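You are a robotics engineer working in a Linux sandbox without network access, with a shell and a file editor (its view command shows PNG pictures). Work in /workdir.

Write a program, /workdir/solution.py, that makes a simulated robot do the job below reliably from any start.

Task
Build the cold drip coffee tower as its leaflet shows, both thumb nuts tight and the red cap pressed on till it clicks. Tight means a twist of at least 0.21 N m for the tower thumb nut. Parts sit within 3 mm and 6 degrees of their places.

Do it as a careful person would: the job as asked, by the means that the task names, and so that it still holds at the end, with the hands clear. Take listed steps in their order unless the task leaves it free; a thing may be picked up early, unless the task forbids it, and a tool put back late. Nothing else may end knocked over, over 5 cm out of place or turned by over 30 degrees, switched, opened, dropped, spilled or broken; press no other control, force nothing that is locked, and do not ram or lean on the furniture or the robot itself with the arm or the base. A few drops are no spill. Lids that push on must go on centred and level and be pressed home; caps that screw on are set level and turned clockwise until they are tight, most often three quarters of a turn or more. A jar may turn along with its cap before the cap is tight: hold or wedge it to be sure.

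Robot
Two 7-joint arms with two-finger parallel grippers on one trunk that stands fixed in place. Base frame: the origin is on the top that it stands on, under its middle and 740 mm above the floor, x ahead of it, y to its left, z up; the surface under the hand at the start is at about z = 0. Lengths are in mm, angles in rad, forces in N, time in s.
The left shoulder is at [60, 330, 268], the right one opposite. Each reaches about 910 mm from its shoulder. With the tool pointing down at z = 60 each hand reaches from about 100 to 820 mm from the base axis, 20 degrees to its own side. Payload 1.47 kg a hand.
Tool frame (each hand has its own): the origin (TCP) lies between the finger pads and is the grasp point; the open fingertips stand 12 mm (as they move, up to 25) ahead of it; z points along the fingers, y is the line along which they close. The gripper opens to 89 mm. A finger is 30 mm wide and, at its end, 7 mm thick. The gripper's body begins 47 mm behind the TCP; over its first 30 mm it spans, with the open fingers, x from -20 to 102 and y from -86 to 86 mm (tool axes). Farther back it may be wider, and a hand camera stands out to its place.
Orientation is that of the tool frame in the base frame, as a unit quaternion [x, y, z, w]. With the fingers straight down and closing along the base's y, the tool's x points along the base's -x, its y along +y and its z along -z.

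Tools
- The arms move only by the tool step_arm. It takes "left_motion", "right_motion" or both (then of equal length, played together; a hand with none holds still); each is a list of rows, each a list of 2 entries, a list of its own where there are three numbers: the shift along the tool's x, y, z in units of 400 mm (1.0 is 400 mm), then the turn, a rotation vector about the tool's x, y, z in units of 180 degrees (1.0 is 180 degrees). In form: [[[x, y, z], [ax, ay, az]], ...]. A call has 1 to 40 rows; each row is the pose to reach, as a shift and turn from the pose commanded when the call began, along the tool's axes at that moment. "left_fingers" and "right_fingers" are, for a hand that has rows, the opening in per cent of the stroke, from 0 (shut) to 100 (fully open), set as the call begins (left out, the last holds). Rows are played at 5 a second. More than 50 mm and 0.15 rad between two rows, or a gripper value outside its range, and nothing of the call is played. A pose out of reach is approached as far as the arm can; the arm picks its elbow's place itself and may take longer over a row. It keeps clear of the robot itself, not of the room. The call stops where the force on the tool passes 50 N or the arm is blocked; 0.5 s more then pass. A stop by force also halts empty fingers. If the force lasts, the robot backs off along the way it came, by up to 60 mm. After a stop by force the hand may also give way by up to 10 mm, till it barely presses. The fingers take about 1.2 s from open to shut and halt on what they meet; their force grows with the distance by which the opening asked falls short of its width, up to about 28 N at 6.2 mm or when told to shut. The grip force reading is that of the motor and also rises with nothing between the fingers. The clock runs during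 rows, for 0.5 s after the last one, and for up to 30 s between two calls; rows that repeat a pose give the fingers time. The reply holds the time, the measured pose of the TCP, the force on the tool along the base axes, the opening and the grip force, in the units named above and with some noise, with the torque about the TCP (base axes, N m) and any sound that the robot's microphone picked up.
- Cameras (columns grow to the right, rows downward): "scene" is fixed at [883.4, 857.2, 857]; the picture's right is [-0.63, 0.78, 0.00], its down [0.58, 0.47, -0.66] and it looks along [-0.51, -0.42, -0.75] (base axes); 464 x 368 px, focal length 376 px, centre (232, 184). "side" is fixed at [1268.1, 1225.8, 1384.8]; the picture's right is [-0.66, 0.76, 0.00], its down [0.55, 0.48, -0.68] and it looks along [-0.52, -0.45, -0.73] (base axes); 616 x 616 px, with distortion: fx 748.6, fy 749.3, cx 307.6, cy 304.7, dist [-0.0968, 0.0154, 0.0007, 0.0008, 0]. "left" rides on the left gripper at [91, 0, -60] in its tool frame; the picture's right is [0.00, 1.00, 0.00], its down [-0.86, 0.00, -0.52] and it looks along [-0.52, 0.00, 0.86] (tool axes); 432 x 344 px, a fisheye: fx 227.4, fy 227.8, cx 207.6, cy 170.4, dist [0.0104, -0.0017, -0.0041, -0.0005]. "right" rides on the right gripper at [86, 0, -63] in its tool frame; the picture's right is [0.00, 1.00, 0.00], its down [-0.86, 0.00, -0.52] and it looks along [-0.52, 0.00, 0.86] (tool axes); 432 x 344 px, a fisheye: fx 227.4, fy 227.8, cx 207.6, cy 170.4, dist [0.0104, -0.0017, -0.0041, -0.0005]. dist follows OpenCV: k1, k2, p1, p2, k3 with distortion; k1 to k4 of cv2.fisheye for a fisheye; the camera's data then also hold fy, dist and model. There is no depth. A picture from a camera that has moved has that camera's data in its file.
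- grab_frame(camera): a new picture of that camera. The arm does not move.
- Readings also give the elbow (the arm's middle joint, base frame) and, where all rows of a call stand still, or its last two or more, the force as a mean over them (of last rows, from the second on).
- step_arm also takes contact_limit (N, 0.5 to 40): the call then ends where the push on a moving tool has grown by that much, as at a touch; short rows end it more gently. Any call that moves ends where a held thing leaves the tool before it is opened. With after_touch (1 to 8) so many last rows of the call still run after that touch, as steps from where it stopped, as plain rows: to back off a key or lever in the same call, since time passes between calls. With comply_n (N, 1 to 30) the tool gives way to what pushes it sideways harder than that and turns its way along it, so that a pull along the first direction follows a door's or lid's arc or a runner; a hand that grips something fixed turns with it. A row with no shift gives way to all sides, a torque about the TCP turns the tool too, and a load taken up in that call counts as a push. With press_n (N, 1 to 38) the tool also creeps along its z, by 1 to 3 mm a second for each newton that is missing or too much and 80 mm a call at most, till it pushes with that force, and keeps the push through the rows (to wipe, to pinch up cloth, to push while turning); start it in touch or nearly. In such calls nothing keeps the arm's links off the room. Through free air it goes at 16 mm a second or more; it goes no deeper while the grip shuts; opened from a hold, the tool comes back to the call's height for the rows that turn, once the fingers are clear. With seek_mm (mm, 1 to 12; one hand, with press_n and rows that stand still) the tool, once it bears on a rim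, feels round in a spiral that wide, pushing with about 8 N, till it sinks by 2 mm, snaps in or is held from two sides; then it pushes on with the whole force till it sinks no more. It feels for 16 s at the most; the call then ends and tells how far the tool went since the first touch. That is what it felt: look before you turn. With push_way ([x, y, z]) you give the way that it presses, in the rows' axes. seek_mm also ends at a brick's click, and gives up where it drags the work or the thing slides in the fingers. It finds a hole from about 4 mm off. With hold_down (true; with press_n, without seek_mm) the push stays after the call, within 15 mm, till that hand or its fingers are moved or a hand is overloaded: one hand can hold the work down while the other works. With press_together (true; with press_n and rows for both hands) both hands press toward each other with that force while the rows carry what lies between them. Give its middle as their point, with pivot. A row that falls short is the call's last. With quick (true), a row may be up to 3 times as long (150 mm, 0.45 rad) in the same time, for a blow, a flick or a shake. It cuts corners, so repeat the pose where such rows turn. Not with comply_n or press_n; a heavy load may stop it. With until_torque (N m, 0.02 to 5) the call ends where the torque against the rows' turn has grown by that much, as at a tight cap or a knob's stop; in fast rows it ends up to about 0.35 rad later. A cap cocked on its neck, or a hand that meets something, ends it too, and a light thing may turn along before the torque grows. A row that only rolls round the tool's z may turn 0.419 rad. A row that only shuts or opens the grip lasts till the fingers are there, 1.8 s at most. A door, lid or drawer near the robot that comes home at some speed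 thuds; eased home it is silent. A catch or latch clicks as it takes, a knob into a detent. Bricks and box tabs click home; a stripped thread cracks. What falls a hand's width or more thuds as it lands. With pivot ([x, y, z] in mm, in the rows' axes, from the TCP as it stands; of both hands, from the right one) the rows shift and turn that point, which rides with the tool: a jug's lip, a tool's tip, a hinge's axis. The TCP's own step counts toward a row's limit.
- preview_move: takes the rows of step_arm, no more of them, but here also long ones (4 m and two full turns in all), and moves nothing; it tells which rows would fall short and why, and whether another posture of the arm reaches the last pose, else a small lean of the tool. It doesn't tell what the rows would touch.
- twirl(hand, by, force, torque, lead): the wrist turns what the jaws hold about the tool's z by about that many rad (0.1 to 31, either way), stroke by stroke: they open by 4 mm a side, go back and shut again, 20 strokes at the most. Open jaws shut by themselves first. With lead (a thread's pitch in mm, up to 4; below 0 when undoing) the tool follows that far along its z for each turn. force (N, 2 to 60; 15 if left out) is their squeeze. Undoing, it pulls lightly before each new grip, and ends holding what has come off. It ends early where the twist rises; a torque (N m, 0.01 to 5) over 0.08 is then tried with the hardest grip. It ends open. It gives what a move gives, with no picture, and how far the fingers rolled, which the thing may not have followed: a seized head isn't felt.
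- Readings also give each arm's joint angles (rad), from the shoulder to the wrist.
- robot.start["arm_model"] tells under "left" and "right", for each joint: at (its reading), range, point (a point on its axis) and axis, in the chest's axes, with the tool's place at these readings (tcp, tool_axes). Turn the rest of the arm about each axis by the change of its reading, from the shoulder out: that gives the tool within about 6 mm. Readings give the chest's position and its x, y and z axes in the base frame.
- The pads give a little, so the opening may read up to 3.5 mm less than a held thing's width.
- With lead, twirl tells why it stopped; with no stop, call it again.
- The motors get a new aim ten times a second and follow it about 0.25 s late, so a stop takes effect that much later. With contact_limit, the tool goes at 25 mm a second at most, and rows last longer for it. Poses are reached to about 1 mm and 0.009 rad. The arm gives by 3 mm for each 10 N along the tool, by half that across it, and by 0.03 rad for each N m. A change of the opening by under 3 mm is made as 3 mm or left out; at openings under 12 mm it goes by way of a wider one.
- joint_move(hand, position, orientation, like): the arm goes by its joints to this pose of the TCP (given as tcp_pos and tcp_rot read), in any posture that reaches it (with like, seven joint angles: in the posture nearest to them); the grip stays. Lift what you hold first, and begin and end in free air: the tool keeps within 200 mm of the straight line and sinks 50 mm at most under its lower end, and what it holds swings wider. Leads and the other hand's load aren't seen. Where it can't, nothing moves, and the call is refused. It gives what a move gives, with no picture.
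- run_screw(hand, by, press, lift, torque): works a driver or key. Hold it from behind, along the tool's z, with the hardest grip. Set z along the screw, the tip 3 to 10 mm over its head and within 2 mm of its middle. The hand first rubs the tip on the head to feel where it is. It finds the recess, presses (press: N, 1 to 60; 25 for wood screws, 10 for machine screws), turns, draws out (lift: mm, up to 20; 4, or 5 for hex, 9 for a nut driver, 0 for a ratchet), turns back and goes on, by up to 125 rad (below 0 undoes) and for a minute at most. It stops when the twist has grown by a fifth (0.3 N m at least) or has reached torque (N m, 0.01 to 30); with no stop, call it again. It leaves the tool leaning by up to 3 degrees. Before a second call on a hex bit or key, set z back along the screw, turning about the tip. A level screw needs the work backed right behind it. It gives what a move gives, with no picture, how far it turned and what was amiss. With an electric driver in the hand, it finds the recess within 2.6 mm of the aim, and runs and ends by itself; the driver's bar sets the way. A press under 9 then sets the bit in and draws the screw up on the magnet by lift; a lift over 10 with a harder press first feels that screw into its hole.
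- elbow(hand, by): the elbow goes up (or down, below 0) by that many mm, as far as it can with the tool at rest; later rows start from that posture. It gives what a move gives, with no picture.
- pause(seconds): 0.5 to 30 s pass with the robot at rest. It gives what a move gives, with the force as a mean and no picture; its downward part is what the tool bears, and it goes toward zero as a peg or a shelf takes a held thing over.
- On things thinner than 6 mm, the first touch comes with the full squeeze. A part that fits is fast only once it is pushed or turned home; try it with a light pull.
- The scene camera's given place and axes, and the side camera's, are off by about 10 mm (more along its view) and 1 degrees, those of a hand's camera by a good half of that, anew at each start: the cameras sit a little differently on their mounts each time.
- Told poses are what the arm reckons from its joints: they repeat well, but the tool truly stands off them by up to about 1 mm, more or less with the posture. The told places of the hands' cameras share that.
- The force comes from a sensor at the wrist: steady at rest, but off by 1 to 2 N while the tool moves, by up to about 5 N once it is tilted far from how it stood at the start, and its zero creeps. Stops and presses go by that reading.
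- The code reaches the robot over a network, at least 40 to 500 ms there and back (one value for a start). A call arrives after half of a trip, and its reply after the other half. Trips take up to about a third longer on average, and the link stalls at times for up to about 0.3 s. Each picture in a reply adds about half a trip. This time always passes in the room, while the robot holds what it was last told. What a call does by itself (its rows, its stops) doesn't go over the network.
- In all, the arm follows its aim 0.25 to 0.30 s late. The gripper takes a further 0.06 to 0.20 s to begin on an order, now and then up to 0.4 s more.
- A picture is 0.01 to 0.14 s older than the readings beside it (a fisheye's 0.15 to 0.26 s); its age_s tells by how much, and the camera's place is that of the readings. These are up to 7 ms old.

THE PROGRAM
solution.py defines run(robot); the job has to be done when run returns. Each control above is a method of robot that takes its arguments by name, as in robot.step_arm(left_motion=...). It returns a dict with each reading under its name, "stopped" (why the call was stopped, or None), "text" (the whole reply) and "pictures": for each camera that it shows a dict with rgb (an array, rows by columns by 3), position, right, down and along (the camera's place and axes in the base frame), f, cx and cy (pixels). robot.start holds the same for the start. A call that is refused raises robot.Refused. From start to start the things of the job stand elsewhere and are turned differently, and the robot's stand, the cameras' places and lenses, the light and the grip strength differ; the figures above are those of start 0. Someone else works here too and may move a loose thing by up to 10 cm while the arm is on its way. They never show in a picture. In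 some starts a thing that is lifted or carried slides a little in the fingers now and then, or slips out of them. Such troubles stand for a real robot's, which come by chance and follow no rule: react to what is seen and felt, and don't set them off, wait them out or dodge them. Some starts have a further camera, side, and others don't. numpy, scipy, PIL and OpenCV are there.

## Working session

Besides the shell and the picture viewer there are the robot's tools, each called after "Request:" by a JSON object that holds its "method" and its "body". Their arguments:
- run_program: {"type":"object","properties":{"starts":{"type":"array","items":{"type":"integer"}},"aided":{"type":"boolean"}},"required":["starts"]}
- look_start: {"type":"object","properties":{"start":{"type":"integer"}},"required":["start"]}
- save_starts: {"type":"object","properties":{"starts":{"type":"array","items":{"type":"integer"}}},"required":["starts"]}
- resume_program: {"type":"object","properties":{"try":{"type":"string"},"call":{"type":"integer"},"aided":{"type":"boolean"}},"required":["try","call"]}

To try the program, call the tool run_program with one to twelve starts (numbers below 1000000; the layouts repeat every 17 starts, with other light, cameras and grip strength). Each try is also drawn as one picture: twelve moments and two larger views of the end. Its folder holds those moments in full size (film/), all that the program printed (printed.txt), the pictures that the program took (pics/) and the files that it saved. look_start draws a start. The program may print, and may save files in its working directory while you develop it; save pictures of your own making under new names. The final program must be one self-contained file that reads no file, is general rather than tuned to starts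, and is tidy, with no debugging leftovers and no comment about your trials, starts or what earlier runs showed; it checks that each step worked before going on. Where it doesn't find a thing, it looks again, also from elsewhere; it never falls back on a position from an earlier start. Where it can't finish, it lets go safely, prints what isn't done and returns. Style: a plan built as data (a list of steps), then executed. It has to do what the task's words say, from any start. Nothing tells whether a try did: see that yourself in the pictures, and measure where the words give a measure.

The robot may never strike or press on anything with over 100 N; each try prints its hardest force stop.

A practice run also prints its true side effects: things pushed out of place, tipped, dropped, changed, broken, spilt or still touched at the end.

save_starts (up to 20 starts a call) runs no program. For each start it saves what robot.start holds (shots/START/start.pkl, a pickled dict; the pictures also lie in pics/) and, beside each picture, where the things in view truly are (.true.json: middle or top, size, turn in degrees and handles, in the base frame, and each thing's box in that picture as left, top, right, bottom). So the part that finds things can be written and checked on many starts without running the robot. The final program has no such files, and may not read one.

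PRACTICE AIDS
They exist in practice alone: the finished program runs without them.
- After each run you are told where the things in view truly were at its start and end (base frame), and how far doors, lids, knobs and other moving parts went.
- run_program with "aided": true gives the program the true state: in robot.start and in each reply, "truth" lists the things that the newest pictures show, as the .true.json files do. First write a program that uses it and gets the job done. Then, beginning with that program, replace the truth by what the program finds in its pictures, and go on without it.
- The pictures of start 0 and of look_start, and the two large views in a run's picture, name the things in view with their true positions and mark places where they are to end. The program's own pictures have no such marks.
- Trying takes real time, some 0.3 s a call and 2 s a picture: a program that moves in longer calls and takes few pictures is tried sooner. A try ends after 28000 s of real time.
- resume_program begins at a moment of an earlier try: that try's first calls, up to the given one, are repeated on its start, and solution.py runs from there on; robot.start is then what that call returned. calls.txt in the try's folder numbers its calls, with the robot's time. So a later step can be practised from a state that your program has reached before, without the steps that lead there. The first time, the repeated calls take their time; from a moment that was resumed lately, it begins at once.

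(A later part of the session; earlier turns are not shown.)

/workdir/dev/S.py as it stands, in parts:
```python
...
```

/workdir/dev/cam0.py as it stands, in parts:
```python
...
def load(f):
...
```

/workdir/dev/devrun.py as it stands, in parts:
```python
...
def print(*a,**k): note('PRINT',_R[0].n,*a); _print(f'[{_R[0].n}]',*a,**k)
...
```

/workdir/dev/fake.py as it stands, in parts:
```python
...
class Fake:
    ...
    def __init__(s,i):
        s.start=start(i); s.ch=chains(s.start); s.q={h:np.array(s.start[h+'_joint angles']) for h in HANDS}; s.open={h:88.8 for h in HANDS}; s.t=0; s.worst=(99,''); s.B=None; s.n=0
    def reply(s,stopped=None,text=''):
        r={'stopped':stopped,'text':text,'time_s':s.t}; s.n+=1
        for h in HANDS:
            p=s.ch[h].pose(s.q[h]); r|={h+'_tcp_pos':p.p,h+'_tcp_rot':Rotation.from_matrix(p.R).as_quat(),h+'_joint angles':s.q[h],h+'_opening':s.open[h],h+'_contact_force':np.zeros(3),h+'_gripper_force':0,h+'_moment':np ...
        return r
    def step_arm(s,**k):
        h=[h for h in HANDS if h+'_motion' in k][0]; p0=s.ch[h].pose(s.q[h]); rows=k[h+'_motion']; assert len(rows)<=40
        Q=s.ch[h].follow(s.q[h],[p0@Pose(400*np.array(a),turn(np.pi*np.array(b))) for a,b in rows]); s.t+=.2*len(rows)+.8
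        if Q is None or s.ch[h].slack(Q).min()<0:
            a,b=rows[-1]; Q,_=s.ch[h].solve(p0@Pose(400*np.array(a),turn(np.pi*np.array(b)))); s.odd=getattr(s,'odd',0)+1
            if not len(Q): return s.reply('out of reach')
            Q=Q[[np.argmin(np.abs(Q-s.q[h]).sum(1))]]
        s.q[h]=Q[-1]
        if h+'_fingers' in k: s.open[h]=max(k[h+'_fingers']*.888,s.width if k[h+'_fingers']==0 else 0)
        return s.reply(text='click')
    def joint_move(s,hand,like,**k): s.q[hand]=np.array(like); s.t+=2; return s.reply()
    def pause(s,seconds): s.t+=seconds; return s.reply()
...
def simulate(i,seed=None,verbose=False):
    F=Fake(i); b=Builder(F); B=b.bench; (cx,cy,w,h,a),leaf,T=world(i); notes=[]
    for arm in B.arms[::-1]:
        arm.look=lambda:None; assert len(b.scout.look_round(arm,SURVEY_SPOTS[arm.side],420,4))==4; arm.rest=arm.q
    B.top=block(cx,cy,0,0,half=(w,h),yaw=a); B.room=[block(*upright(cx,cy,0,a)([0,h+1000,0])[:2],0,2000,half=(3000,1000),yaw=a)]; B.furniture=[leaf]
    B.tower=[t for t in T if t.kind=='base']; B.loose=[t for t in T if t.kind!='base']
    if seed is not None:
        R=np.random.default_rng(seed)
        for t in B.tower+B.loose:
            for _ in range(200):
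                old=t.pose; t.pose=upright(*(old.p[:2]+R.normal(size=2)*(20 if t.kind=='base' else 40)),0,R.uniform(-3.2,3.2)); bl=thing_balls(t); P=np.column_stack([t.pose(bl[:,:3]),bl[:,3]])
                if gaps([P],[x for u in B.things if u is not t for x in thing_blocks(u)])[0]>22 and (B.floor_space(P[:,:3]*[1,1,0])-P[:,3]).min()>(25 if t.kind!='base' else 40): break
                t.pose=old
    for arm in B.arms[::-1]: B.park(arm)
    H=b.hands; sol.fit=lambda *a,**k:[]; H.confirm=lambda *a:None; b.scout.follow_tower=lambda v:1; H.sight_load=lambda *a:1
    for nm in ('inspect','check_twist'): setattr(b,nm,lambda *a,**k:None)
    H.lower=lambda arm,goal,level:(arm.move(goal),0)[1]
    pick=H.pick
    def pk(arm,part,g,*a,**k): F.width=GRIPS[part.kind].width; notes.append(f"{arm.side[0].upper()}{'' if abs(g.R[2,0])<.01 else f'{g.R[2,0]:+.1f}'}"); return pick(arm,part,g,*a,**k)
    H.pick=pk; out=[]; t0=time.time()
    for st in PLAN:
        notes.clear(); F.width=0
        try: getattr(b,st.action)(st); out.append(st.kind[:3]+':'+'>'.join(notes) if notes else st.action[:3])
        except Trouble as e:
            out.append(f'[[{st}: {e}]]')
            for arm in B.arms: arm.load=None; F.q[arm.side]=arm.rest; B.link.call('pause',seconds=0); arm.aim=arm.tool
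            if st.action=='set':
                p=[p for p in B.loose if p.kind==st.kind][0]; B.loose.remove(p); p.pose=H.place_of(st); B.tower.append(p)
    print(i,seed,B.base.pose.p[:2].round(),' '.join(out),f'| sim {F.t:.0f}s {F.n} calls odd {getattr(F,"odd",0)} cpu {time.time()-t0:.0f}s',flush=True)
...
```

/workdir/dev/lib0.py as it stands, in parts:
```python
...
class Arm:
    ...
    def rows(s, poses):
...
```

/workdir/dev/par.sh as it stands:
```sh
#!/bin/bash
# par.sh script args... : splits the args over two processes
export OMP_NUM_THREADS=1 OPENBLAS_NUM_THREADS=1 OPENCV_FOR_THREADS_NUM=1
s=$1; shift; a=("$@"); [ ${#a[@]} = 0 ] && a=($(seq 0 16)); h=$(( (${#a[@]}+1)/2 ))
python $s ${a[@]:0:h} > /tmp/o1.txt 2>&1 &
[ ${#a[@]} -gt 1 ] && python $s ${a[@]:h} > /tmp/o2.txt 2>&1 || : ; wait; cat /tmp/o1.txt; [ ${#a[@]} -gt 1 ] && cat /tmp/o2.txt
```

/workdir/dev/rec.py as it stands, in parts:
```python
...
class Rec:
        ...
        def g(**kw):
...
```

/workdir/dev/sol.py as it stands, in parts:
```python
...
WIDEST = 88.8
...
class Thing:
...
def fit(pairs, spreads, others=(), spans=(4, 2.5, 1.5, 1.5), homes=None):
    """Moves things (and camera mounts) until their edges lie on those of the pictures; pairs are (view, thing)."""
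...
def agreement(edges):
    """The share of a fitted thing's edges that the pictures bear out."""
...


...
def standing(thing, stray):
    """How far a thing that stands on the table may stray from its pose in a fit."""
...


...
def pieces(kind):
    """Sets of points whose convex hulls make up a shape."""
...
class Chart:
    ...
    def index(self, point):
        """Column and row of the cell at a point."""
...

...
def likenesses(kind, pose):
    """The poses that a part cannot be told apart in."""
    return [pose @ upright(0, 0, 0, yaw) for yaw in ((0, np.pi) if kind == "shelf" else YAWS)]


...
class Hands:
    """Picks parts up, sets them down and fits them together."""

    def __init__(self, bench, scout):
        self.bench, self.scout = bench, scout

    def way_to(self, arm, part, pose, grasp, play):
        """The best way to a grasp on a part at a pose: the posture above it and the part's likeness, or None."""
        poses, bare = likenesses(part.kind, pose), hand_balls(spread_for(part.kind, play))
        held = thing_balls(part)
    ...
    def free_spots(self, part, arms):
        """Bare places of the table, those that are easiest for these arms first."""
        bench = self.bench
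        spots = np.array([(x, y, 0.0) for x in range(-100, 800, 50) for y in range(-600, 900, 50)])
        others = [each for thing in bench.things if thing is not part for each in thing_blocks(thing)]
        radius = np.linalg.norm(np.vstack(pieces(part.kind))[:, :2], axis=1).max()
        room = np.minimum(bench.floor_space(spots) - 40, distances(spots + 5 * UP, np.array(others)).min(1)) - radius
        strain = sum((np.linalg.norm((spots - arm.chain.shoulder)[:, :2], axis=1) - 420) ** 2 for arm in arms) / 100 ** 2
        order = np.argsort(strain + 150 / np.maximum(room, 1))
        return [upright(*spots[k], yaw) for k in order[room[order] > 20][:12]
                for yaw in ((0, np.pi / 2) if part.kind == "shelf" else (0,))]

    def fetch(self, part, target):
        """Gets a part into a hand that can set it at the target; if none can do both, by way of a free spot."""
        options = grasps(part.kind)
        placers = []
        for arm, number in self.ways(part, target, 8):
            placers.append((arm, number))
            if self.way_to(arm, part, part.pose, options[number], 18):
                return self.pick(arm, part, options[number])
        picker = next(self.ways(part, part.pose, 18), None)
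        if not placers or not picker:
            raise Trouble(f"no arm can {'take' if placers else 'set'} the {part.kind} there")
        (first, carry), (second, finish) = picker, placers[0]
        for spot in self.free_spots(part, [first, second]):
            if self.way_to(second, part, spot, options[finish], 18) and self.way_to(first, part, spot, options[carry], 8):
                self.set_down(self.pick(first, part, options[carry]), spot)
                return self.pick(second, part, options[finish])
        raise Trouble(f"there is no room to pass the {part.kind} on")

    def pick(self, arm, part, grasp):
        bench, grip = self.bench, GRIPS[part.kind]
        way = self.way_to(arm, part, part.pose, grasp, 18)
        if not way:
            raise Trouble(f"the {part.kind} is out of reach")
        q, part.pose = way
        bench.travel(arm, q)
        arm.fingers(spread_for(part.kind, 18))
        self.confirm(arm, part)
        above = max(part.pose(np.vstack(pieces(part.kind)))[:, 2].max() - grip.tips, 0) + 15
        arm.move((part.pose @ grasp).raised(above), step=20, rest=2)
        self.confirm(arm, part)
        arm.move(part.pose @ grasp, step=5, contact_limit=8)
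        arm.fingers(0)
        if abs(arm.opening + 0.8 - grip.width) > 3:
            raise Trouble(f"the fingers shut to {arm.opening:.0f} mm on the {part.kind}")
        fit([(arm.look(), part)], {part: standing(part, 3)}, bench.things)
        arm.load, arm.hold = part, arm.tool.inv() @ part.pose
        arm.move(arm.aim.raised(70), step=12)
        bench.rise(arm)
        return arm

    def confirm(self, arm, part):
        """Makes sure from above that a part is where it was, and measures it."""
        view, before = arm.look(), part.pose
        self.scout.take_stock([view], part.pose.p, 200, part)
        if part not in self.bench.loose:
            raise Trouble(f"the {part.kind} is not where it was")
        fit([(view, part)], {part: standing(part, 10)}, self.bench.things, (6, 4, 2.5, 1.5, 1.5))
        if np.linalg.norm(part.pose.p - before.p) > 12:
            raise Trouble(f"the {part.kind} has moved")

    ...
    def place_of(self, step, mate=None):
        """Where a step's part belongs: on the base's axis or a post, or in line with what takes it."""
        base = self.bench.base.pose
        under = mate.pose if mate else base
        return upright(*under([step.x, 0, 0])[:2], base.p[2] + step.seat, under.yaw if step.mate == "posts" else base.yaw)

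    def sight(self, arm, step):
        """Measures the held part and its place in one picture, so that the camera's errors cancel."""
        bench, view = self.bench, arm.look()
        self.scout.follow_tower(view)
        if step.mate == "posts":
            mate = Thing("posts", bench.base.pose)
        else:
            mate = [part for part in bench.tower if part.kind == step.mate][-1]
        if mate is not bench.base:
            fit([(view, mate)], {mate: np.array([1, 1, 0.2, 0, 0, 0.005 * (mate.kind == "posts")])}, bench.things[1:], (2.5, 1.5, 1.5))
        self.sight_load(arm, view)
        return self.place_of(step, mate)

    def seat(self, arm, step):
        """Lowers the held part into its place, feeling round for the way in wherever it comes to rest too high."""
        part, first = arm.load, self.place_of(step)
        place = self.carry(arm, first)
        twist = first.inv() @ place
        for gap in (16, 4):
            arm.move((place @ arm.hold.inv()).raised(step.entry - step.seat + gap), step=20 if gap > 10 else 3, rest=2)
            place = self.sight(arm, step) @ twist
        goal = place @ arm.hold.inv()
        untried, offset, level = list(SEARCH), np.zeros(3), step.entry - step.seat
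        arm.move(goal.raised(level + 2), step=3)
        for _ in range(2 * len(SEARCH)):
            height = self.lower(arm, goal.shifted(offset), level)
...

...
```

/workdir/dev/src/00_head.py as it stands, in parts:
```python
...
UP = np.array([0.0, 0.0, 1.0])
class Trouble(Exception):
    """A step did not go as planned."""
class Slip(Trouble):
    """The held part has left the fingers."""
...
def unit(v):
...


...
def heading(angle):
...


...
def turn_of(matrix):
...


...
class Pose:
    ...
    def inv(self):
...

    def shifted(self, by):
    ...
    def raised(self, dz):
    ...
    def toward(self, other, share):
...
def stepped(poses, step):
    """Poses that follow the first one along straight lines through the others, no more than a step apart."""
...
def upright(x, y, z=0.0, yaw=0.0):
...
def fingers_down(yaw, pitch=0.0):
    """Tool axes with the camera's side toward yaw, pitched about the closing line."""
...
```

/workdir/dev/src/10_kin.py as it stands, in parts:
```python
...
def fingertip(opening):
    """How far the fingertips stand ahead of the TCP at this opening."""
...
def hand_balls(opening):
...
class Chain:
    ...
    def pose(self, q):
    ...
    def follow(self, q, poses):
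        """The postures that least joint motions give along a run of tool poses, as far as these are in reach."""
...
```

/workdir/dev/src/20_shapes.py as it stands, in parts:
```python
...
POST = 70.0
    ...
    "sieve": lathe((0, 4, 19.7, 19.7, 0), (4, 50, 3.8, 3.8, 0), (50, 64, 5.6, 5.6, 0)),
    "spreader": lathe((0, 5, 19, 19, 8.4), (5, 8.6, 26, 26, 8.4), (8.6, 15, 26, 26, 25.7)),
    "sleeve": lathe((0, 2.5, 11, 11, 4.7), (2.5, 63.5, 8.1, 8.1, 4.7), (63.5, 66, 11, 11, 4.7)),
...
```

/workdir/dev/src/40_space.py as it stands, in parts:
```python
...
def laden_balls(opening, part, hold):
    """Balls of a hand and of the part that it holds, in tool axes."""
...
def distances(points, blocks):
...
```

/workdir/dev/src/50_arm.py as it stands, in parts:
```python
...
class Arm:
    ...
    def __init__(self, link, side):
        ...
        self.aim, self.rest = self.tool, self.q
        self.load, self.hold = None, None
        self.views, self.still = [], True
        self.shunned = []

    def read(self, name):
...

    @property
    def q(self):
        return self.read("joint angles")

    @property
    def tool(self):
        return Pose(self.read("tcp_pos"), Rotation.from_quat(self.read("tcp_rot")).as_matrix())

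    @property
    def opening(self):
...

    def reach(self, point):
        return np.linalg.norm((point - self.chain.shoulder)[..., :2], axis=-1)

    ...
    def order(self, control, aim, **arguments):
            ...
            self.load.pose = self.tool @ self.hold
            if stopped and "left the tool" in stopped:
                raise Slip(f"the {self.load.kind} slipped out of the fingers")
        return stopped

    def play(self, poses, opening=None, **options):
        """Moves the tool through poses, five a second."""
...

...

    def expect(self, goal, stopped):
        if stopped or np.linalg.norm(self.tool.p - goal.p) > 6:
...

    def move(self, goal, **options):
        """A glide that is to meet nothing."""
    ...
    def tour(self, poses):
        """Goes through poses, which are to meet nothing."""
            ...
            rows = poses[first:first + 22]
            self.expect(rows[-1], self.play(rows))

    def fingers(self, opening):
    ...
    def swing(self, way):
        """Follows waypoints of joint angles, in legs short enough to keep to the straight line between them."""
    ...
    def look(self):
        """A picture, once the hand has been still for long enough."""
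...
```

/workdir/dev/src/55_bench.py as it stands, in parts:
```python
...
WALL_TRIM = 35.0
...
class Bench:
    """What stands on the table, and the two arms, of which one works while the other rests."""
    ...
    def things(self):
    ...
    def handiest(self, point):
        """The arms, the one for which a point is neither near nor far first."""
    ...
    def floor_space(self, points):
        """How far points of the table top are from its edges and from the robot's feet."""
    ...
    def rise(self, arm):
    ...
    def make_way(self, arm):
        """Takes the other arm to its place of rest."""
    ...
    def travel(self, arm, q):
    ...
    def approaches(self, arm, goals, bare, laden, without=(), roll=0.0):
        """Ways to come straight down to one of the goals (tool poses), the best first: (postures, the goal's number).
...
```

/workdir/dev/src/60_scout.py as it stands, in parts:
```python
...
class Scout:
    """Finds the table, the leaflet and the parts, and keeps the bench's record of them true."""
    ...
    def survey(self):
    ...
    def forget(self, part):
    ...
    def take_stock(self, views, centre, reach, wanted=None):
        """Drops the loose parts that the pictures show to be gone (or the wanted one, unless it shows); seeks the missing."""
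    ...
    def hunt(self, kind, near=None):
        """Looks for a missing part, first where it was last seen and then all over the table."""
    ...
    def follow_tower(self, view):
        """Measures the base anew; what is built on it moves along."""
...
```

```bash
cd /workdir/dev && cat > src/70_build.py <<'E'
# ---------------------------------------------------------------- handling the parts

@dataclass(frozen=True)
class Grip:
    width: float
    tips: float       # height of the fingertips over the part's foot


GRIPS = {
    "carafe": Grip(58, 26), "shelf": Grip(16.5, 2), "cup": Grip(48.4, 33), "sieve": Grip(11.2, 53.5),
    "spreader": Grip(52, 4), "sleeve": Grip(22, 48), "nut": Grip(30, 4), "jar": Grip(58.4, 36),
    "valve": Grip(7.8, 60), "lid": Grip(58, 7.5), "cap": Grip(21.4, 2.5),
}
YAWS = np.radians(np.arange(0, 360, 15))
PITCHES = (0, 0.25, -0.25, 0.5, -0.5)
SEARCH = [radius * heading(2 * np.pi * k / count) for radius, count in ((1.2, 6), (2.3, 10)) for k in range(count)]
ROOM_TO_TAKE, ROOM_TO_LEAVE = 18.0, 8.0
HOVER = 18.0


@dataclass(frozen=True)
class Grasp:
    """The tool's pose in a part's axes (standing for all the part's likenesses) and the width between the fingers."""
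    tool: Pose
    width: float

    def opening(self, room):
        return min(self.width + room, WIDEST)


def grasp_at(tips, axes, width):
    return Grasp(Pose(tips, axes) @ Pose(-fingertip(width) * UP), width)


def grasps(kind):
    """The grasps with which a part can be fitted into the tower."""
    grip = GRIPS[kind]
    if kind == "shelf":
        return [grasp_at(28.6 * heading(at) + grip.tips * UP, fingers_down(at + side * np.pi / 2), grip.width)
                for at, side in ((np.radians(80), 1), (np.radians(100), -1))]
    return [grasp_at(max(grip.tips, 2 + 15 * abs(np.sin(pitch))) * UP, fingers_down(0, pitch), grip.width) for pitch in PITCHES]


def passing_grasps(kind):
    """Further grasps, good enough to take a part to a better place on the table."""
    if kind == "shelf":
        return [grasp_at((2 + 15 * abs(np.sin(pitch))) * UP, fingers_down(yaw, pitch), 74)
                for pitch in PITCHES[:3] for yaw in (0, 0.7, -0.7)]
    return []


def likenesses(kind, pose):
    """The poses that a part cannot be told apart in."""
    return [pose @ upright(0, 0, 0, yaw) for yaw in ((0, np.pi) if kind == "shelf" else YAWS)]


def height_of(thing):
    return thing.pose(np.vstack(pieces(thing.kind)))[:, 2].max()


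@dataclass(frozen=True)
class Errand:
    """One arm's way of taking a part from its origin to a place, with its postures over both."""
    arm: Arm
    grasp: Grasp
    origin: Pose
    above: np.ndarray
    place: Pose
    hover: np.ndarray


class Hands:
    """Picks parts up, sets them down and fits them together."""

    def __init__(self, bench, scout):
        self.bench, self.scout = bench, scout

    def ways_to(self, arm, part, pose, grasp, room):
        """Ways to a grasp on a part at a pose, the best first: the postures down to it and the part's likeness."""
        poses, opening = likenesses(part.kind, pose), grasp.opening(room)
        for down, number in self.bench.approaches(arm, [pose @ grasp.tool for pose in poses], hand_balls(opening),
                                                  laden_balls(opening, part, grasp.tool.inv()), [part]):
            yield down, poses[number]

    def route(self, arm, part, grasp, first, place, height):
        """From a posture to so high over a place: the place's likeness and the posture there, or None."""
        hand = laden_balls(grasp.width, part, grasp.tool.inv())
        for down, likeness in itertools.islice(self.ways_to(arm, part, place, grasp, ROOM_TO_LEAVE), 0, 20, 4):
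            hover = arm.chain.follow(down[0], stepped([arm.chain.pose(down[0]), (likeness @ grasp.tool).raised(height)], 30))[-1]
            if self.bench.haul(arm, first, hover, hand, part):
                return likeness, hover
        return None

    def errand(self, part, origin, place, height, choices):
        """The first of the choices (arm, grasp) that takes a part from an origin to so high over a place, or None."""
        for arm, grasp in choices:
            for down, likeness in itertools.islice(self.ways_to(arm, part, origin, grasp, ROOM_TO_TAKE), 1):
                route = self.route(arm, part, grasp, down[-1], place, height)
                if route:
                    return Errand(arm, grasp, likeness, down[0], *route)
        return None

    def choices(self, part, pose, options, room):
        """The arms and grasps with which a part can be handled at a pose, the easiest first."""
        return ((arm, grasp) for grasp in options for arm in self.bench.handiest(pose.p)
                if next(self.ways_to(arm, part, pose, grasp, room), None))

    def free_spots(self, part, arms):
        """Bare places of the table, those that are easiest for these arms first."""
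        bench = self.bench
        spots = np.array([(x, y, 0.0) for x in range(-100, 800, 50) for y in range(-600, 900, 50)])
        radius = np.linalg.norm(np.vstack(pieces(part.kind))[:, :2], axis=1).max()
        clutter = np.array(bench.clutter([part]))
        clutter[:, 7] = 0
        room = np.minimum(bench.floor_space(spots) - 40, distances(spots, clutter).min(1)) - radius
        strain = sum((arm.reach(spots) - 420) ** 2 for arm in arms) / 100 ** 2
        order = np.argsort(strain + 150 / np.maximum(room, 1) + np.linalg.norm(spots - part.pose.p, axis=1) / 150)
        return [upright(*spots[k], yaw) for k in order[room[order] > 20][:12]
                for yaw in ((0, np.pi / 2) if part.kind == "shelf" else (0,))]

    def fetch(self, part, place, height):
        """Brings a part to so high over its place; if no grasp suits both ends, by way of a free spot."""
        options = grasps(part.kind)
        errand = self.errand(part, part.pose, place, height, self.choices(part, place, options, ROOM_TO_LEAVE))
        if not errand:
            placers = list(itertools.islice(self.choices(part, place, options, ROOM_TO_LEAVE), 2))
            pickers = list(itertools.islice(self.choices(part, part.pose, options + passing_grasps(part.kind), ROOM_TO_TAKE), 2))
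            if not placers or not pickers:
                raise Trouble(f"no arm can {'take' if placers else 'set'} the {part.kind} there")
            for spot in self.free_spots(part, [pickers[0][0], placers[0][0]]):
                errand = self.errand(part, spot, place, height, placers)
                passing = errand and self.errand(part, part.pose, spot, HOVER, pickers)
                if passing:
                    self.take(part, passing)
                    self.set_down(passing.arm, passing.place)
                    break
            else:
                raise Trouble(f"there is no room to pass the {part.kind} on")
        self.take(part, errand)
        return errand

    def take(self, part, errand):
        """Picks a part up and carries it to over its place."""
        bench, arm, grasp = self.bench, errand.arm, errand.grasp
        part.pose = errand.origin
        bench.travel(arm, errand.above)
        arm.fingers(grasp.opening(ROOM_TO_TAKE))
        self.confirm(arm, part)
        tips = (part.pose @ grasp.tool)(fingertip(grasp.width) * UP)
        arm.move((part.pose @ grasp.tool).raised(max(height_of(part) - tips[2], 0) + 15), step=20, rest=2)
        self.confirm(arm, part)
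        arm.move(part.pose @ grasp.tool, step=5, contact_limit=8)
        arm.fingers(0)
        if abs(arm.opening + 0.8 - grasp.width) > 3:
            raise Trouble(f"the fingers shut to {arm.opening:.0f} mm on the {part.kind}")
        fit([(arm.look(), part)], {part: standing(part, 3)}, bench.things)
        arm.grip(part)
        arm.move(arm.aim.raised(20), step=8)
        self.carry(arm, errand.hover)

    def confirm(self, arm, part):
        """Makes sure from above that a part is where it was, and measures it."""
        view, before = arm.look(), part.pose
        self.scout.take_stock([view], part.pose.p, 200, part)
        if part not in self.bench.loose:
            raise Trouble(f"the {part.kind} is not where it was")
        fit([(view, part)], {part: standing(part, 10)}, self.bench.things, (6, 4, 2.5, 1.5, 1.5))
        if np.linalg.norm(part.pose.p - before.p) > 12:
            raise Trouble(f"the {part.kind} has moved")

    def carry(self, arm, last):
        haul = self.bench.haul(arm, arm.q, last, arm.hand(), arm.load)
        if not haul:
            arm.shunned.append(last)
            raise Trouble(f"there is no free way for the {arm.load.kind}")
        before, swivel, after = haul
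        arm.tour(before)
        arm.swing(swivel)
        arm.tour(after)

    def set_down(self, arm, spot):
        """Sets the held part on the table right under it."""
        part = arm.load
        self.sight_load(arm, arm.look())
        arm.glide((spot @ arm.hold.inv()).raised(-5), step=1.5, contact_limit=4)
        self.let_go(arm)
        part.pose = spot

    def put_away(self, arm):
        """Takes the held part to a free spot and leaves it there."""
        part = arm.load
        self.bench.rise(arm)
        for spot in self.free_spots(part, [arm]):
            route = self.route(arm, part, Grasp(arm.hold.inv(), arm.opening), arm.q, spot, HOVER)
            if route:
                self.carry(arm, route[1])
                return self.set_down(arm, route[0])
        raise Trouble(f"there is no room to put the {part.kind} down")

    def let_go(self, arm):
        arm.load = None
        arm.fingers(min(arm.opening + 1 + ROOM_TO_LEAVE, WIDEST))
        arm.move(arm.aim.raised(25), step=10, rest=2)

    def sight_load(self, arm, view):
        """Measures how the held part sits in the fingers, where it may have slid down."""
        part, others = arm.load, [thing for thing in self.bench.things if thing is not arm.load]
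        trials = []
        for slid in (0, 2.5, 5, 7.5, 10):
            trial = Thing(part.kind, (arm.tool @ arm.hold).raised(-slid))
            spread = np.array([0.8, 0.8, 1.5 if slid else 0.1, 0.02, 0.02, 0.03 * (part.kind == "shelf")])
            trials.append((agreement(fit([(view, trial)], {trial: spread}, others)) + 0.05 * (not slid), trial.pose))
        score, part.pose = max(trials, key=lambda trial: trial[0])
        arm.hold = arm.tool.inv() @ part.pose
        return score

    def place_of(self, step, mate=None):
        """Where a step's part belongs: on the base's axis or a post, or in line with what takes it."""
        base = self.bench.base.pose
        under = mate.pose if mate else base
        return upright(*under([step.x, 0, 0])[:2], step.seat, under.yaw if step.mate == "posts" else base.yaw)

    def sight(self, arm, step):
        """Measures the held part and its place in one picture, so that the camera's errors cancel."""
        bench, view = self.bench, arm.look()
        self.scout.follow_tower(view)
        if step.mate == "posts":
            mate = Thing("posts", bench.base.pose)
        else:
            mate = [part for part in bench.tower if part.kind == step.mate][-1]
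        if mate is not bench.base:
            fit([(view, mate)], {mate: np.array([1, 1, 0.2, 0, 0, 0.005 * (mate.kind == "posts")])}, bench.things[1:], (2.5, 1.5, 1.5))
        self.sight_load(arm, view)
        return self.place_of(step, mate)

    def seat(self, arm, step, likeness):
        """Lowers the held part into its place, feeling round for the way in wherever it comes to rest too high."""
        twist, ledges = self.place_of(step).inv() @ likeness, np.subtract(step.ledges, step.seat)
        place = self.sight(arm, step) @ upright(0, 0, 0, twist.yaw)
        arm.move((place @ arm.hold.inv()).raised(ledges[0] + 4), step=3, rest=2)
        place = self.sight(arm, step) @ upright(0, 0, 0, twist.yaw)
        goal = place @ arm.hold.inv()
        arm.move(goal.raised(ledges[0] + 2), step=3)
        untried, offset, rim = list(SEARCH), np.zeros(3), ledges[0]
        for _ in range(2 * len(SEARCH)):
            height = self.lower(arm, goal.shifted(offset), ledges)
            if height < min(0.4 * ledges[-1], 8):
                return place
            if height < rim - 5.5:
                untried, rim = [offset + each for each in SEARCH], height
            arm.glide(goal.shifted(offset).raised(height + 1.5), step=2)
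            if len(SEARCH) - len(untried) == 6:
                self.sight_load(arm, arm.look())
                goal, height = place @ arm.hold.inv(), (arm.tool @ arm.hold).p[2] - step.seat - 1.5
                if height < ledges[-1] - 1:
                    arm.glide(goal.raised(height + 1.5), step=1, contact_limit=4)
                    self.lower(arm, goal, ledges)
                    return place
            if not untried:
                break
            push = arm.read("contact_force") * [1, 1, 0]
            lead = offset + 1.2 * unit(push) if np.linalg.norm(push) > 1.5 else np.mean(untried, 0)
            offset = untried.pop(np.linalg.norm(untried - lead, axis=1).argmin())
            arm.glide(goal.shifted(offset).raised(height + 1.5), step=1, contact_limit=4)
        raise Trouble(f"the {arm.load.kind} does not go in")

    def lower(self, arm, goal, ledges):
        """Goes down toward the goal till something is met, slowly where that may be; gives the height left."""
        slow = [(ledge + 4, ledge - 5) for ledge in ledges] + [(7, -3)]
        heights = [arm.aim.p[2] - goal.p[2]]
        while heights[-1] > -3:
            heights.append(heights[-1] - (1.4 if any(high + 3 > heights[-1] > low for high, low in slow) else 4))
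        for first in range(1, len(heights), 38):
            if arm.glide_through([goal.raised(height) for height in heights[first:first + 38]], contact_limit=4):
                break
        return arm.tool.p[2] - goal.p[2]


E
cat > src/80_plan.py <<'E'
# ---------------------------------------------------------------- the job

@dataclass(frozen=True)
class Step:
    action: str
    kind: str
    mate: str              # what takes the part
    seat: float            # height of its foot in its place
    ledges: tuple = ()     # heights of its foot at which it may catch on the way there
    x: float = 0.0         # along the base, from its middle

    def __str__(self):
        return f"{self.action} the {self.kind}" + ("" if not self.x else " on one post" if self.x < 0 else " on the other post")


PLAN = [
    Step("set", "carafe", "base", 20, (24.2,)),
    Step("set", "shelf", "posts", 106, (212,)),
    Step("set", "cup", "shelf", 92, (118,)),
    Step("set", "sieve", "cup", 96, (146,)),
    Step("set", "spreader", "cup", 140, (160, 146)),
    Step("set", "sleeve", "posts", 118, (212,), -POST),
    Step("set", "sleeve", "posts", 118, (212,), POST),
    Step("set", "shelf", "posts", 184, (212,)),
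    Step("set", "nut", "posts", 203.5, (212,), -POST),
    Step("tighten", "nut", "posts", 196, x=-POST),
    Step("set", "nut", "posts", 203.5, (212,), POST),
    Step("tighten", "nut", "posts", 196, x=POST),
    Step("set", "jar", "shelf", 178, (196,)),
    Step("set", "valve", "jar", 181, (246, 185)),
    Step("set", "lid", "jar", 239, (269, 261, 246)),
    Step("set", "cap", "valve", 263, (269,)),
    Step("press", "cap", "valve", 259),
]
TRIES = 6
TWIST = 0.3


class Builder:
    """Carries out the steps of the plan."""

    def __init__(self, robot):
        self.bench = Bench(robot)
        self.scout = Scout(self.bench)
        self.hands = Hands(self.bench, self.scout)
        self.last_seen = None

    def carry_out(self, step):
        for _ in range(TRIES):
            try:
                self.empty_hands()
                return getattr(self, step.action)(step)
            except Trouble as trouble:
                print(f"{step}: {trouble}")
        raise Trouble(f"gave up after {TRIES} tries")

    def set(self, step):
        bench, hands = self.bench, self.hands
        if not bench.tower:
            self.scout.hunt("base")
        if not any(part.kind == step.kind for part in bench.loose):
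            self.scout.hunt(step.kind, self.last_seen)
        part = min((part for part in bench.loose if part.kind == step.kind),
                   key=lambda part: np.linalg.norm(part.pose.p - bench.base.pose.p))
        self.last_seen = part.pose.p
        errand = hands.fetch(part, hands.place_of(step), step.ledges[0] - step.seat + HOVER)
        place = hands.seat(errand.arm, step, errand.place)
        hands.let_go(errand.arm)
        part.pose = place
        bench.loose.remove(part)
        bench.tower.append(part)
        self.last_seen = None
        self.inspect(errand.arm, part)

    def inspect(self, arm, part, lows=(0,)):
        """Measures a part of the tower, which may lie lower than thought by any of these."""
        view = arm.look()
        self.scout.follow_tower(view)
        others, trials = [thing for thing in self.bench.things if thing is not part], []
        for low in lows:
            trial = Thing(part.kind, part.pose.raised(-low))
            spread = np.array([1, 1, 1.5, 0, 0, 0.01 * (part.kind == "shelf")])
            trials.append((agreement(fit([(view, trial)], {trial: spread}, others)), trial.pose))
        return max(trials, key=lambda trial: trial[0])

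    def built(self, step):
        place = self.hands.place_of(step).p
        return min((part for part in self.bench.tower if part.kind == step.kind), key=lambda part: np.linalg.norm(part.pose.p - place))

    def go_over(self, part, grasp, opening, roll=0.0):
        """Brings the first arm that can get at a part of the tower to just over it."""
        bench, bare = self.bench, hand_balls(opening)
        goals = [pose @ grasp.tool for pose in likenesses(part.kind, part.pose)]
        for arm in bench.handiest(part.pose.p):
            for down, number in bench.approaches(arm, goals, bare, bare, [part], roll):
                bench.travel(arm, down[0])
                arm.fingers(opening)
                arm.move(goals[number].raised(22), step=20, rest=2)
                return arm
        raise Trouble(f"no arm can get at the {part.kind}")

    def tighten(self, step):
        nut, grasp = self.built(step), grasps("nut")[0]
        arm = self.go_over(nut, grasp, grasp.opening(12), roll=0.8)
        tight = False
        for _ in range(7):
            _, seen = self.inspect(arm, nut, (-3, 0, 3, 6))
            nut.pose = upright(*seen.p[:2], max(seen.p[2], step.seat))
            if tight and nut.pose.p[2] < step.seat + 2.5:
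                return
            level = fingers_down(arm.aim.yaw)
            arm.move(Pose(nut.pose(grasp.tool.p + 2.5 * UP), level), step=4, contact_limit=6)
            stopped = arm.order("twirl", arm.aim, hand=arm.side, by=31, force=20, torque=TWIST, lead=1.5)
            tight, arm.aim = "twist" in (stopped or ""), arm.tool
            arm.move(Pose(arm.aim.p + 20 * UP, fingers_down(arm.aim.yaw)), opening=grasp.opening(12), step=8, rest=2)
        raise Trouble("the nut does not get tight")

    def press(self, step):
        cap, top = self.built(step), grasp_at(15.3 * UP, fingers_down(0), 0)
        arm = self.go_over(cap, top, 0)
        _, seen = self.inspect(arm, cap, (-3, 0, 3))
        goal = Pose(seen(top.tool.p), arm.aim.R)
        arm.move(goal.raised(5), step=10, rest=1)
        arm.glide(goal.raised(-6), step=1, contact_limit=4)
        for force in (10, 20, 30, 38):
            arm.glide(arm.aim, rest=10, press_n=force)
            arm.aim = arm.tool
            if "click" in self.bench.link.reading["text"]:
                break
        arm.move(arm.aim.raised(25), step=10, rest=2)
        self.inspect(arm, cap, (0, 3, 6))

    def empty_hands(self):
        """Sets down what a hand still holds."""
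        for arm in self.bench.arms:
            if arm.load and not arm.holding:
                self.scout.forget(arm.load)
                arm.load, self.last_seen = None, arm.tool.p * [1, 1, 0]
            elif arm.load:
                self.hands.put_away(arm)
            elif arm.read("gripper_force") > 10 and arm.opening > 3:
                self.hands.let_go(arm)

    def withdraw(self):
        self.empty_hands()
        for arm in self.bench.arms:
            self.bench.make_way(arm)


def run(robot):
    builder, left = Builder(robot), list(PLAN)
    try:
        builder.scout.survey()
        while left:
            builder.carry_out(left[0])
            left.pop(0)
        builder.withdraw()
    except Trouble as trouble:
        print(f"Stopped: {trouble}.")
    print("Not done: " + "; ".join(map(str, left)) if left else "The tower is built.")
E
python - <<'E'
p='/workdir/dev/src/50_arm.py'; s=open(p).read()
s=s.replace('''        self.load, self.hold = None, None
''','''        self.load, self.hold, self.width = None, None, 0.0
''')
s=s.replace('''    def reach(self, point):''','''    @property
    def holding(self):
        return self.opening > 0.6 * self.width

    def grip(self, part):
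        """Notes that the fingers have shut on a part."""
        self.load, self.hold, self.width = part, self.tool.inv() @ part.pose, self.opening

    def reach(self, point):''')
s=s.replace('''            if stopped and "left the tool" in stopped:
                raise Slip(f"the {self.load.kind} slipped out of the fingers")
''','''            if stopped and "left the tool" in stopped:
                self.width = np.inf
            if not self.holding:
                raise Slip(f"the {self.load.kind} slipped out of the fingers")
''')
old=s[s.index('    def play('):s.index('    def expect(')]
s=s.replace(old,'''    def glide_through(self, poses, opening=None, **options):
        """Moves the tool through poses, five a second; tells why it stopped short, or None."""
        start, shift = self.aim, poses[-1].p - self.aim.p
        ways = [start.inv() @ pose for pose in poses]
        options[f"{self.side}_motion"] = [[list(way.p / 400), list(turn_of(way.R) / np.pi)] for way in ways]
        if opening is not None:
            options[f"{self.side}_fingers"] = float(np.clip(100 * opening / WIDEST, 0, 100))
        stopped = self.order("step_arm", poses[-1], **options)
        if stopped and "row's line" in stopped:
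            self.aim = start.toward(poses[-1], (self.tool.p - start.p) @ shift / max(shift @ shift, 1e-6))
        return stopped

    def glide(self, goal, step=30.0, rest=0, **options):
        """Moves the tool along a straight line and rests there for some rows."""
        step = max(step, np.linalg.norm(goal.p - self.aim.p) / (38 - rest))
        stopped = self.glide_through(stepped([self.aim, goal], step) + [goal] * rest, **options)
        self.still = rest > 0 and not stopped
        return stopped

''').replace("self.play(rows)","self.glide_through(rows)")
open(p,'w').write(s)

p='/workdir/dev/fake.py'; s=open(p).read()
old=s[s.index("    H=b.hands;"):s.index("    for st in PLAN:")]
s=s.replace(old,'''    B.missing=[]
    H=b.hands; sol.fit=lambda *a,**k:[]; H.confirm=lambda *a:None; b.scout.follow_tower=lambda v:1; H.sight_load=lambda *a:1
    b.inspect=lambda arm,part,lows=0:(1,part.pose if part.kind!='nut' else upright(*part.pose.p[:2],196))
    H.lower=lambda arm,goal,level:(arm.move(goal),0)[1]
    take=H.take; carry=H.carry
    def tk(part,e): F.width=e.grasp.width; g=e.grasp.tool; notes.append(f"{e.arm.side[0].upper()}{'' if abs(g.R[2,0])<.01 else f'{g.R[2,0]:+.1f}'}"); return take(part,e)
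    def cr(arm,last):
        n=F.jm; carry(arm,last)
        if F.jm>n: notes[-1]+=f's{F.jm-n}'
    H.take=tk; H.carry=cr; out=[]; t0=time.time()
''')
s=s.replace("s.q[hand]=np.array(like);","s.q[hand]=np.array(like); s.jm+=1;").replace("s.B=None;","s.jm=0;")
s=s.replace("if Q is None or s.ch[h]","if len(Q)<len(rows) or s.ch[h]")
s=s.replace("h+1000,0]","h+1000-WALL_TRIM,0]")
s=s.replace("assert len(rows)<=40","assert len(rows)<=40; assert np.linalg.norm(np.diff([[0,0,0]]+[r[0] for r in rows],axis=0),axis=1).max()*400<50")
open(p,'w').write(s)
E
time ./par.sh fake.py
```

```text
0 None [332. 394.] car:Ls2 she:Ls2 cup:Ls2 sie:Ls3 spr:Ls3 sle:Ls1 sle:Ls2 she:Ls5 nut:L-0.2s9 [[tighten the nut on one post: no arm can get at the nut]] nut:Ls1 [[tighten the nut on the other post: no arm can get at the nut]] jar:Ls3 val:L lid:Ls1 cap:Ls2 [[press the cap: no arm can get at the cap]] | sim 555s 283 calls odd 0 cpu 29s
1 None [350. 310.] car:L+0.5s11 she:Ls2 cup:Ls2 sie:Ls4 spr:Ls4 sle:Ls1 sle:L she:Ls7 nut:L-0.5s1 [[tighten the nut on one post: no arm can get at the nut]] nut:Ls2 [[tighten the nut on the other post: no arm can get at the nut]] jar:Ls2 val:Ls1 lid:Ls3 cap:Ls3 [[press the cap: no arm can get at the cap]] | sim 593s 299 calls odd 0 cpu 36s
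2 None [303. 314.] car:Ls3 she:L cup:Ls5 [[set the sieve: there is no room to pass the sieve on]] spr:Ls3 sle:L+0.2 sle:L+0.2s2 she:L nut:L [[tighten the nut on one post: no arm can get at the nut]] nut:Ls2 [[tighten the nut on the other post: no arm can get at the nut]] jar:Ls6 val:Ls5 lid:Ls7 cap:Ls4 [[press the cap: no arm can get at the cap]] | sim 540s 276 calls odd 0 cpu 121s
3 None [272. 326.] car:Ls9 she:Ls14 cup:Ls3 sie:Ls4 spr:Ls4 sle:L sle:Ls7 she:Ls5 nut:Ls2 [[tighten the nut on one post: no arm can get at the nut]] nut:Ls7 [[tighten the nut on the other post: no arm can get at the nut]] jar:Ls5 val:L+0.2s4 lid:Ls4 cap:Ls6 [[press the cap: no arm can get at the cap]] | sim 686s 342 calls odd 0 cpu 32s
4 None [263. 292.] car:L+0.5s2 she:Ls2 cup:Ls4 sie:Ls4 spr:Ls6 sle:Ls2 sle:L+0.2s2 she:Ls6 nut:L [[tighten the nut on one post: no arm can get at the nut]] nut:Ls7 [[tighten the nut on the other post: no arm can get at the nut]] jar:Ls6 val:Ls5 lid:Ls9 cap:Ls8 [[press the cap: no arm can get at the cap]] | sim 649s 327 calls odd 0 cpu 29s
5 None [313. 115.] car:Ls2 she:L cup:Ls2 sie:Ls1 spr:Ls2 sle:Ls1 sle:R she:Ls4 nut:L+0.2s14 [[tighten the nut on one post: no arm can get at the nut]] nut:R [[tighten the nut on the other post: no arm can get at the nut]] jar:Ls2 val:Ls5 lid:L-0.2s12 cap:Ls3 [[press the cap: no arm can get at the cap]] | sim 596s 304 calls odd 0 cpu 29s
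6 None [267. 394.] car:L+0.5s7 she:Ls3 cup:Ls12 sie:Ls9 spr:Ls13 sle:L+0.2s3 sle:Ls4 [[set the shelf: no arm can take the shelf there]] nut:Ls17 [[tighten the nut on one post: no arm can get at the nut]] nut:Ls3 [[tighten the nut on the other post: no arm can get at the nut]] jar:Ls5 val:Ls3 lid:Ls4 cap:Ls5 [[press the cap: no arm can get at the cap]] | sim 657s 331 calls odd 0 cpu 30s
7 None [531. 228.] car:L-0.5s7 she:Ls5 cup:Ls2 sie:Ls4 spr:L+0.2s4 sle:L+0.2s4 sle:Ls6 she:R>Ls4 nut:Ls5 [[tighten the nut on one post: no arm can get at the nut]] nut:Ls4 [[tighten the nut on the other post: no arm can get at the nut]] jar:L val:L lid:L cap:L [[press the cap: no arm can get at the cap]] | sim 637s 320 calls odd 0 cpu 35s
8 None [285. 299.] car:R she:Ls5 cup:R sie:L>R spr:Rs2 sle:L+0.2s1 sle:Ls5 she:L nut:L+0.2s5 [[tighten the nut on one post: no arm can get at the nut]] nut:Ls3 [[tighten the nut on the other post: no arm can get at the nut]] jar:Ls7 val:Ls7 lid:Ls6 cap:L [[press the cap: no arm can get at the cap]] | sim 648s 327 calls odd 0 cpu 30s
9 None [274. 402.] car:Ls6 she:L cup:Ls7 sie:Ls6 spr:Ls4 sle:L+0.2s6 sle:L+0.2s6 she:Ls5 nut:Ls4 [[tighten the nut on one post: no arm can get at the nut]] nut:Ls19 [[tighten the nut on the other post: no arm can get at the nut]] jar:Ls4 val:Ls5 lid:Ls5 cap:Ls4 [[press the cap: no arm can get at the cap]] | sim 673s 343 calls odd 0 cpu 29s
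10 None [195.   2.] car:Rs3 [[set the shelf: no arm can take the shelf there]] cup:R sie:R+0.2s2>Rs5 spr:Rs3 sle:Ls2 sle:Ls4 [[set the shelf: no arm can take the shelf there]] nut:Ls2 [[tighten the nut on one post: no arm can get at the nut]] nut:R [[tighten the nut on the other post: no arm can get at the nut]] jar:R val:Rs1 lid:L+0.2s7 cap:Ls4 [[press the cap: no arm can get at the cap]] | sim 532s 273 calls odd 0 cpu 45s
11 None [281. 324.] car:Ls8 she:Ls16 cup:Ls4 sie:L spr:L sle:L sle:Ls8 she:Ls2 nut:L [[tighten the nut on one post: no arm can get at the nut]] nut:Ls8 [[tighten the nut on the other post: no arm can get at the nut]] jar:Ls4 val:Ls3 lid:Ls4 cap:Ls3 [[press the cap: no arm can get at the cap]] | sim 625s 315 calls odd 0 cpu 32s
12 None [240. 285.] car:L+0.5s6 she:L+0.2s3>Ls6 cup:Ls3 sie:Ls2 spr:Ls3 sle:R sle:L+0.5s3 she:Ls5 nut:Ls1 [[tighten the nut on one post: no arm can get at the nut]] nut:Ls2 [[tighten the nut on the other post: no arm can get at the nut]] jar:Ls2 val:Ls1 lid:L+0.2s3 cap:Ls2 [[press the cap: no arm can get at the cap]] | sim 640s 316 calls odd 0 cpu 48s
13 None [406. 297.] car:Ls2 she:Ls4 cup:Ls1 sie:Ls3 spr:Ls2 sle:Ls5 sle:Ls3 she:Ls3 nut:L [[tighten the nut on one post: no arm can get at the nut]] nut:Ls3 [[tighten the nut on the other post: no arm can get at the nut]] jar:L-0.2s3 val:Ls1 lid:Ls2 cap:Ls3 [[press the cap: no arm can get at the cap]] | sim 540s 275 calls odd 0 cpu 33s
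14 None [286. 296.] car:Ls5 she:Ls3 cup:Ls5 sie:Ls3 spr:Ls5 sle:L+0.2s1 sle:Ls7 she:Ls9 nut:L+0.2s9 [[tighten the nut on one post: no arm can get at the nut]] nut:Ls2 [[tighten the nut on the other post: no arm can get at the nut]] jar:Ls5 val:Ls7 lid:Ls1 cap:Ls2 [[press the cap: no arm can get at the cap]] | sim 631s 319 calls odd 0 cpu 27s
15 None [291. 283.] car:Ls6 she:Ls8 cup:Ls4 sie:Ls2 spr:Ls1 sle:L+0.2s2 sle:Ls5 she:Ls2 nut:L+0.2s1 [[tighten the nut on one post: no arm can get at the nut]] nut:Ls3 [[tighten the nut on the other post: no arm can get at the nut]] jar:Ls6 val:Ls3 lid:Ls7 cap:Ls6 [[press the cap: no arm can get at the cap]] | sim 615s 313 calls odd 0 cpu 26s
16 None [244. 301.] car:L+0.5s11 [[set the shelf: no arm can set the shelf there]] cup:L+0.2s3 [[set the sieve: no arm can set the sieve there]] spr:L+0.2s9 sle:L+0.2s9 sle:Rs2 [[set the shelf: no arm can set the shelf there]] nut:L+0.2s3 [[tighten the nut on one post: no arm can get at the nut]] nut:Ls4 [[tighten the nut on the other post: no arm can get at the nut]] jar:L+0.2s8 val:L+0.2s7 lid:L+0.2s2 cap:L+0.2s2 [[press the cap: no arm can get at the cap]] | sim 519s 269 calls odd 0 cpu 30s
real	6m14.296s
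user	10m23.267s
sys	0m19.907s
```

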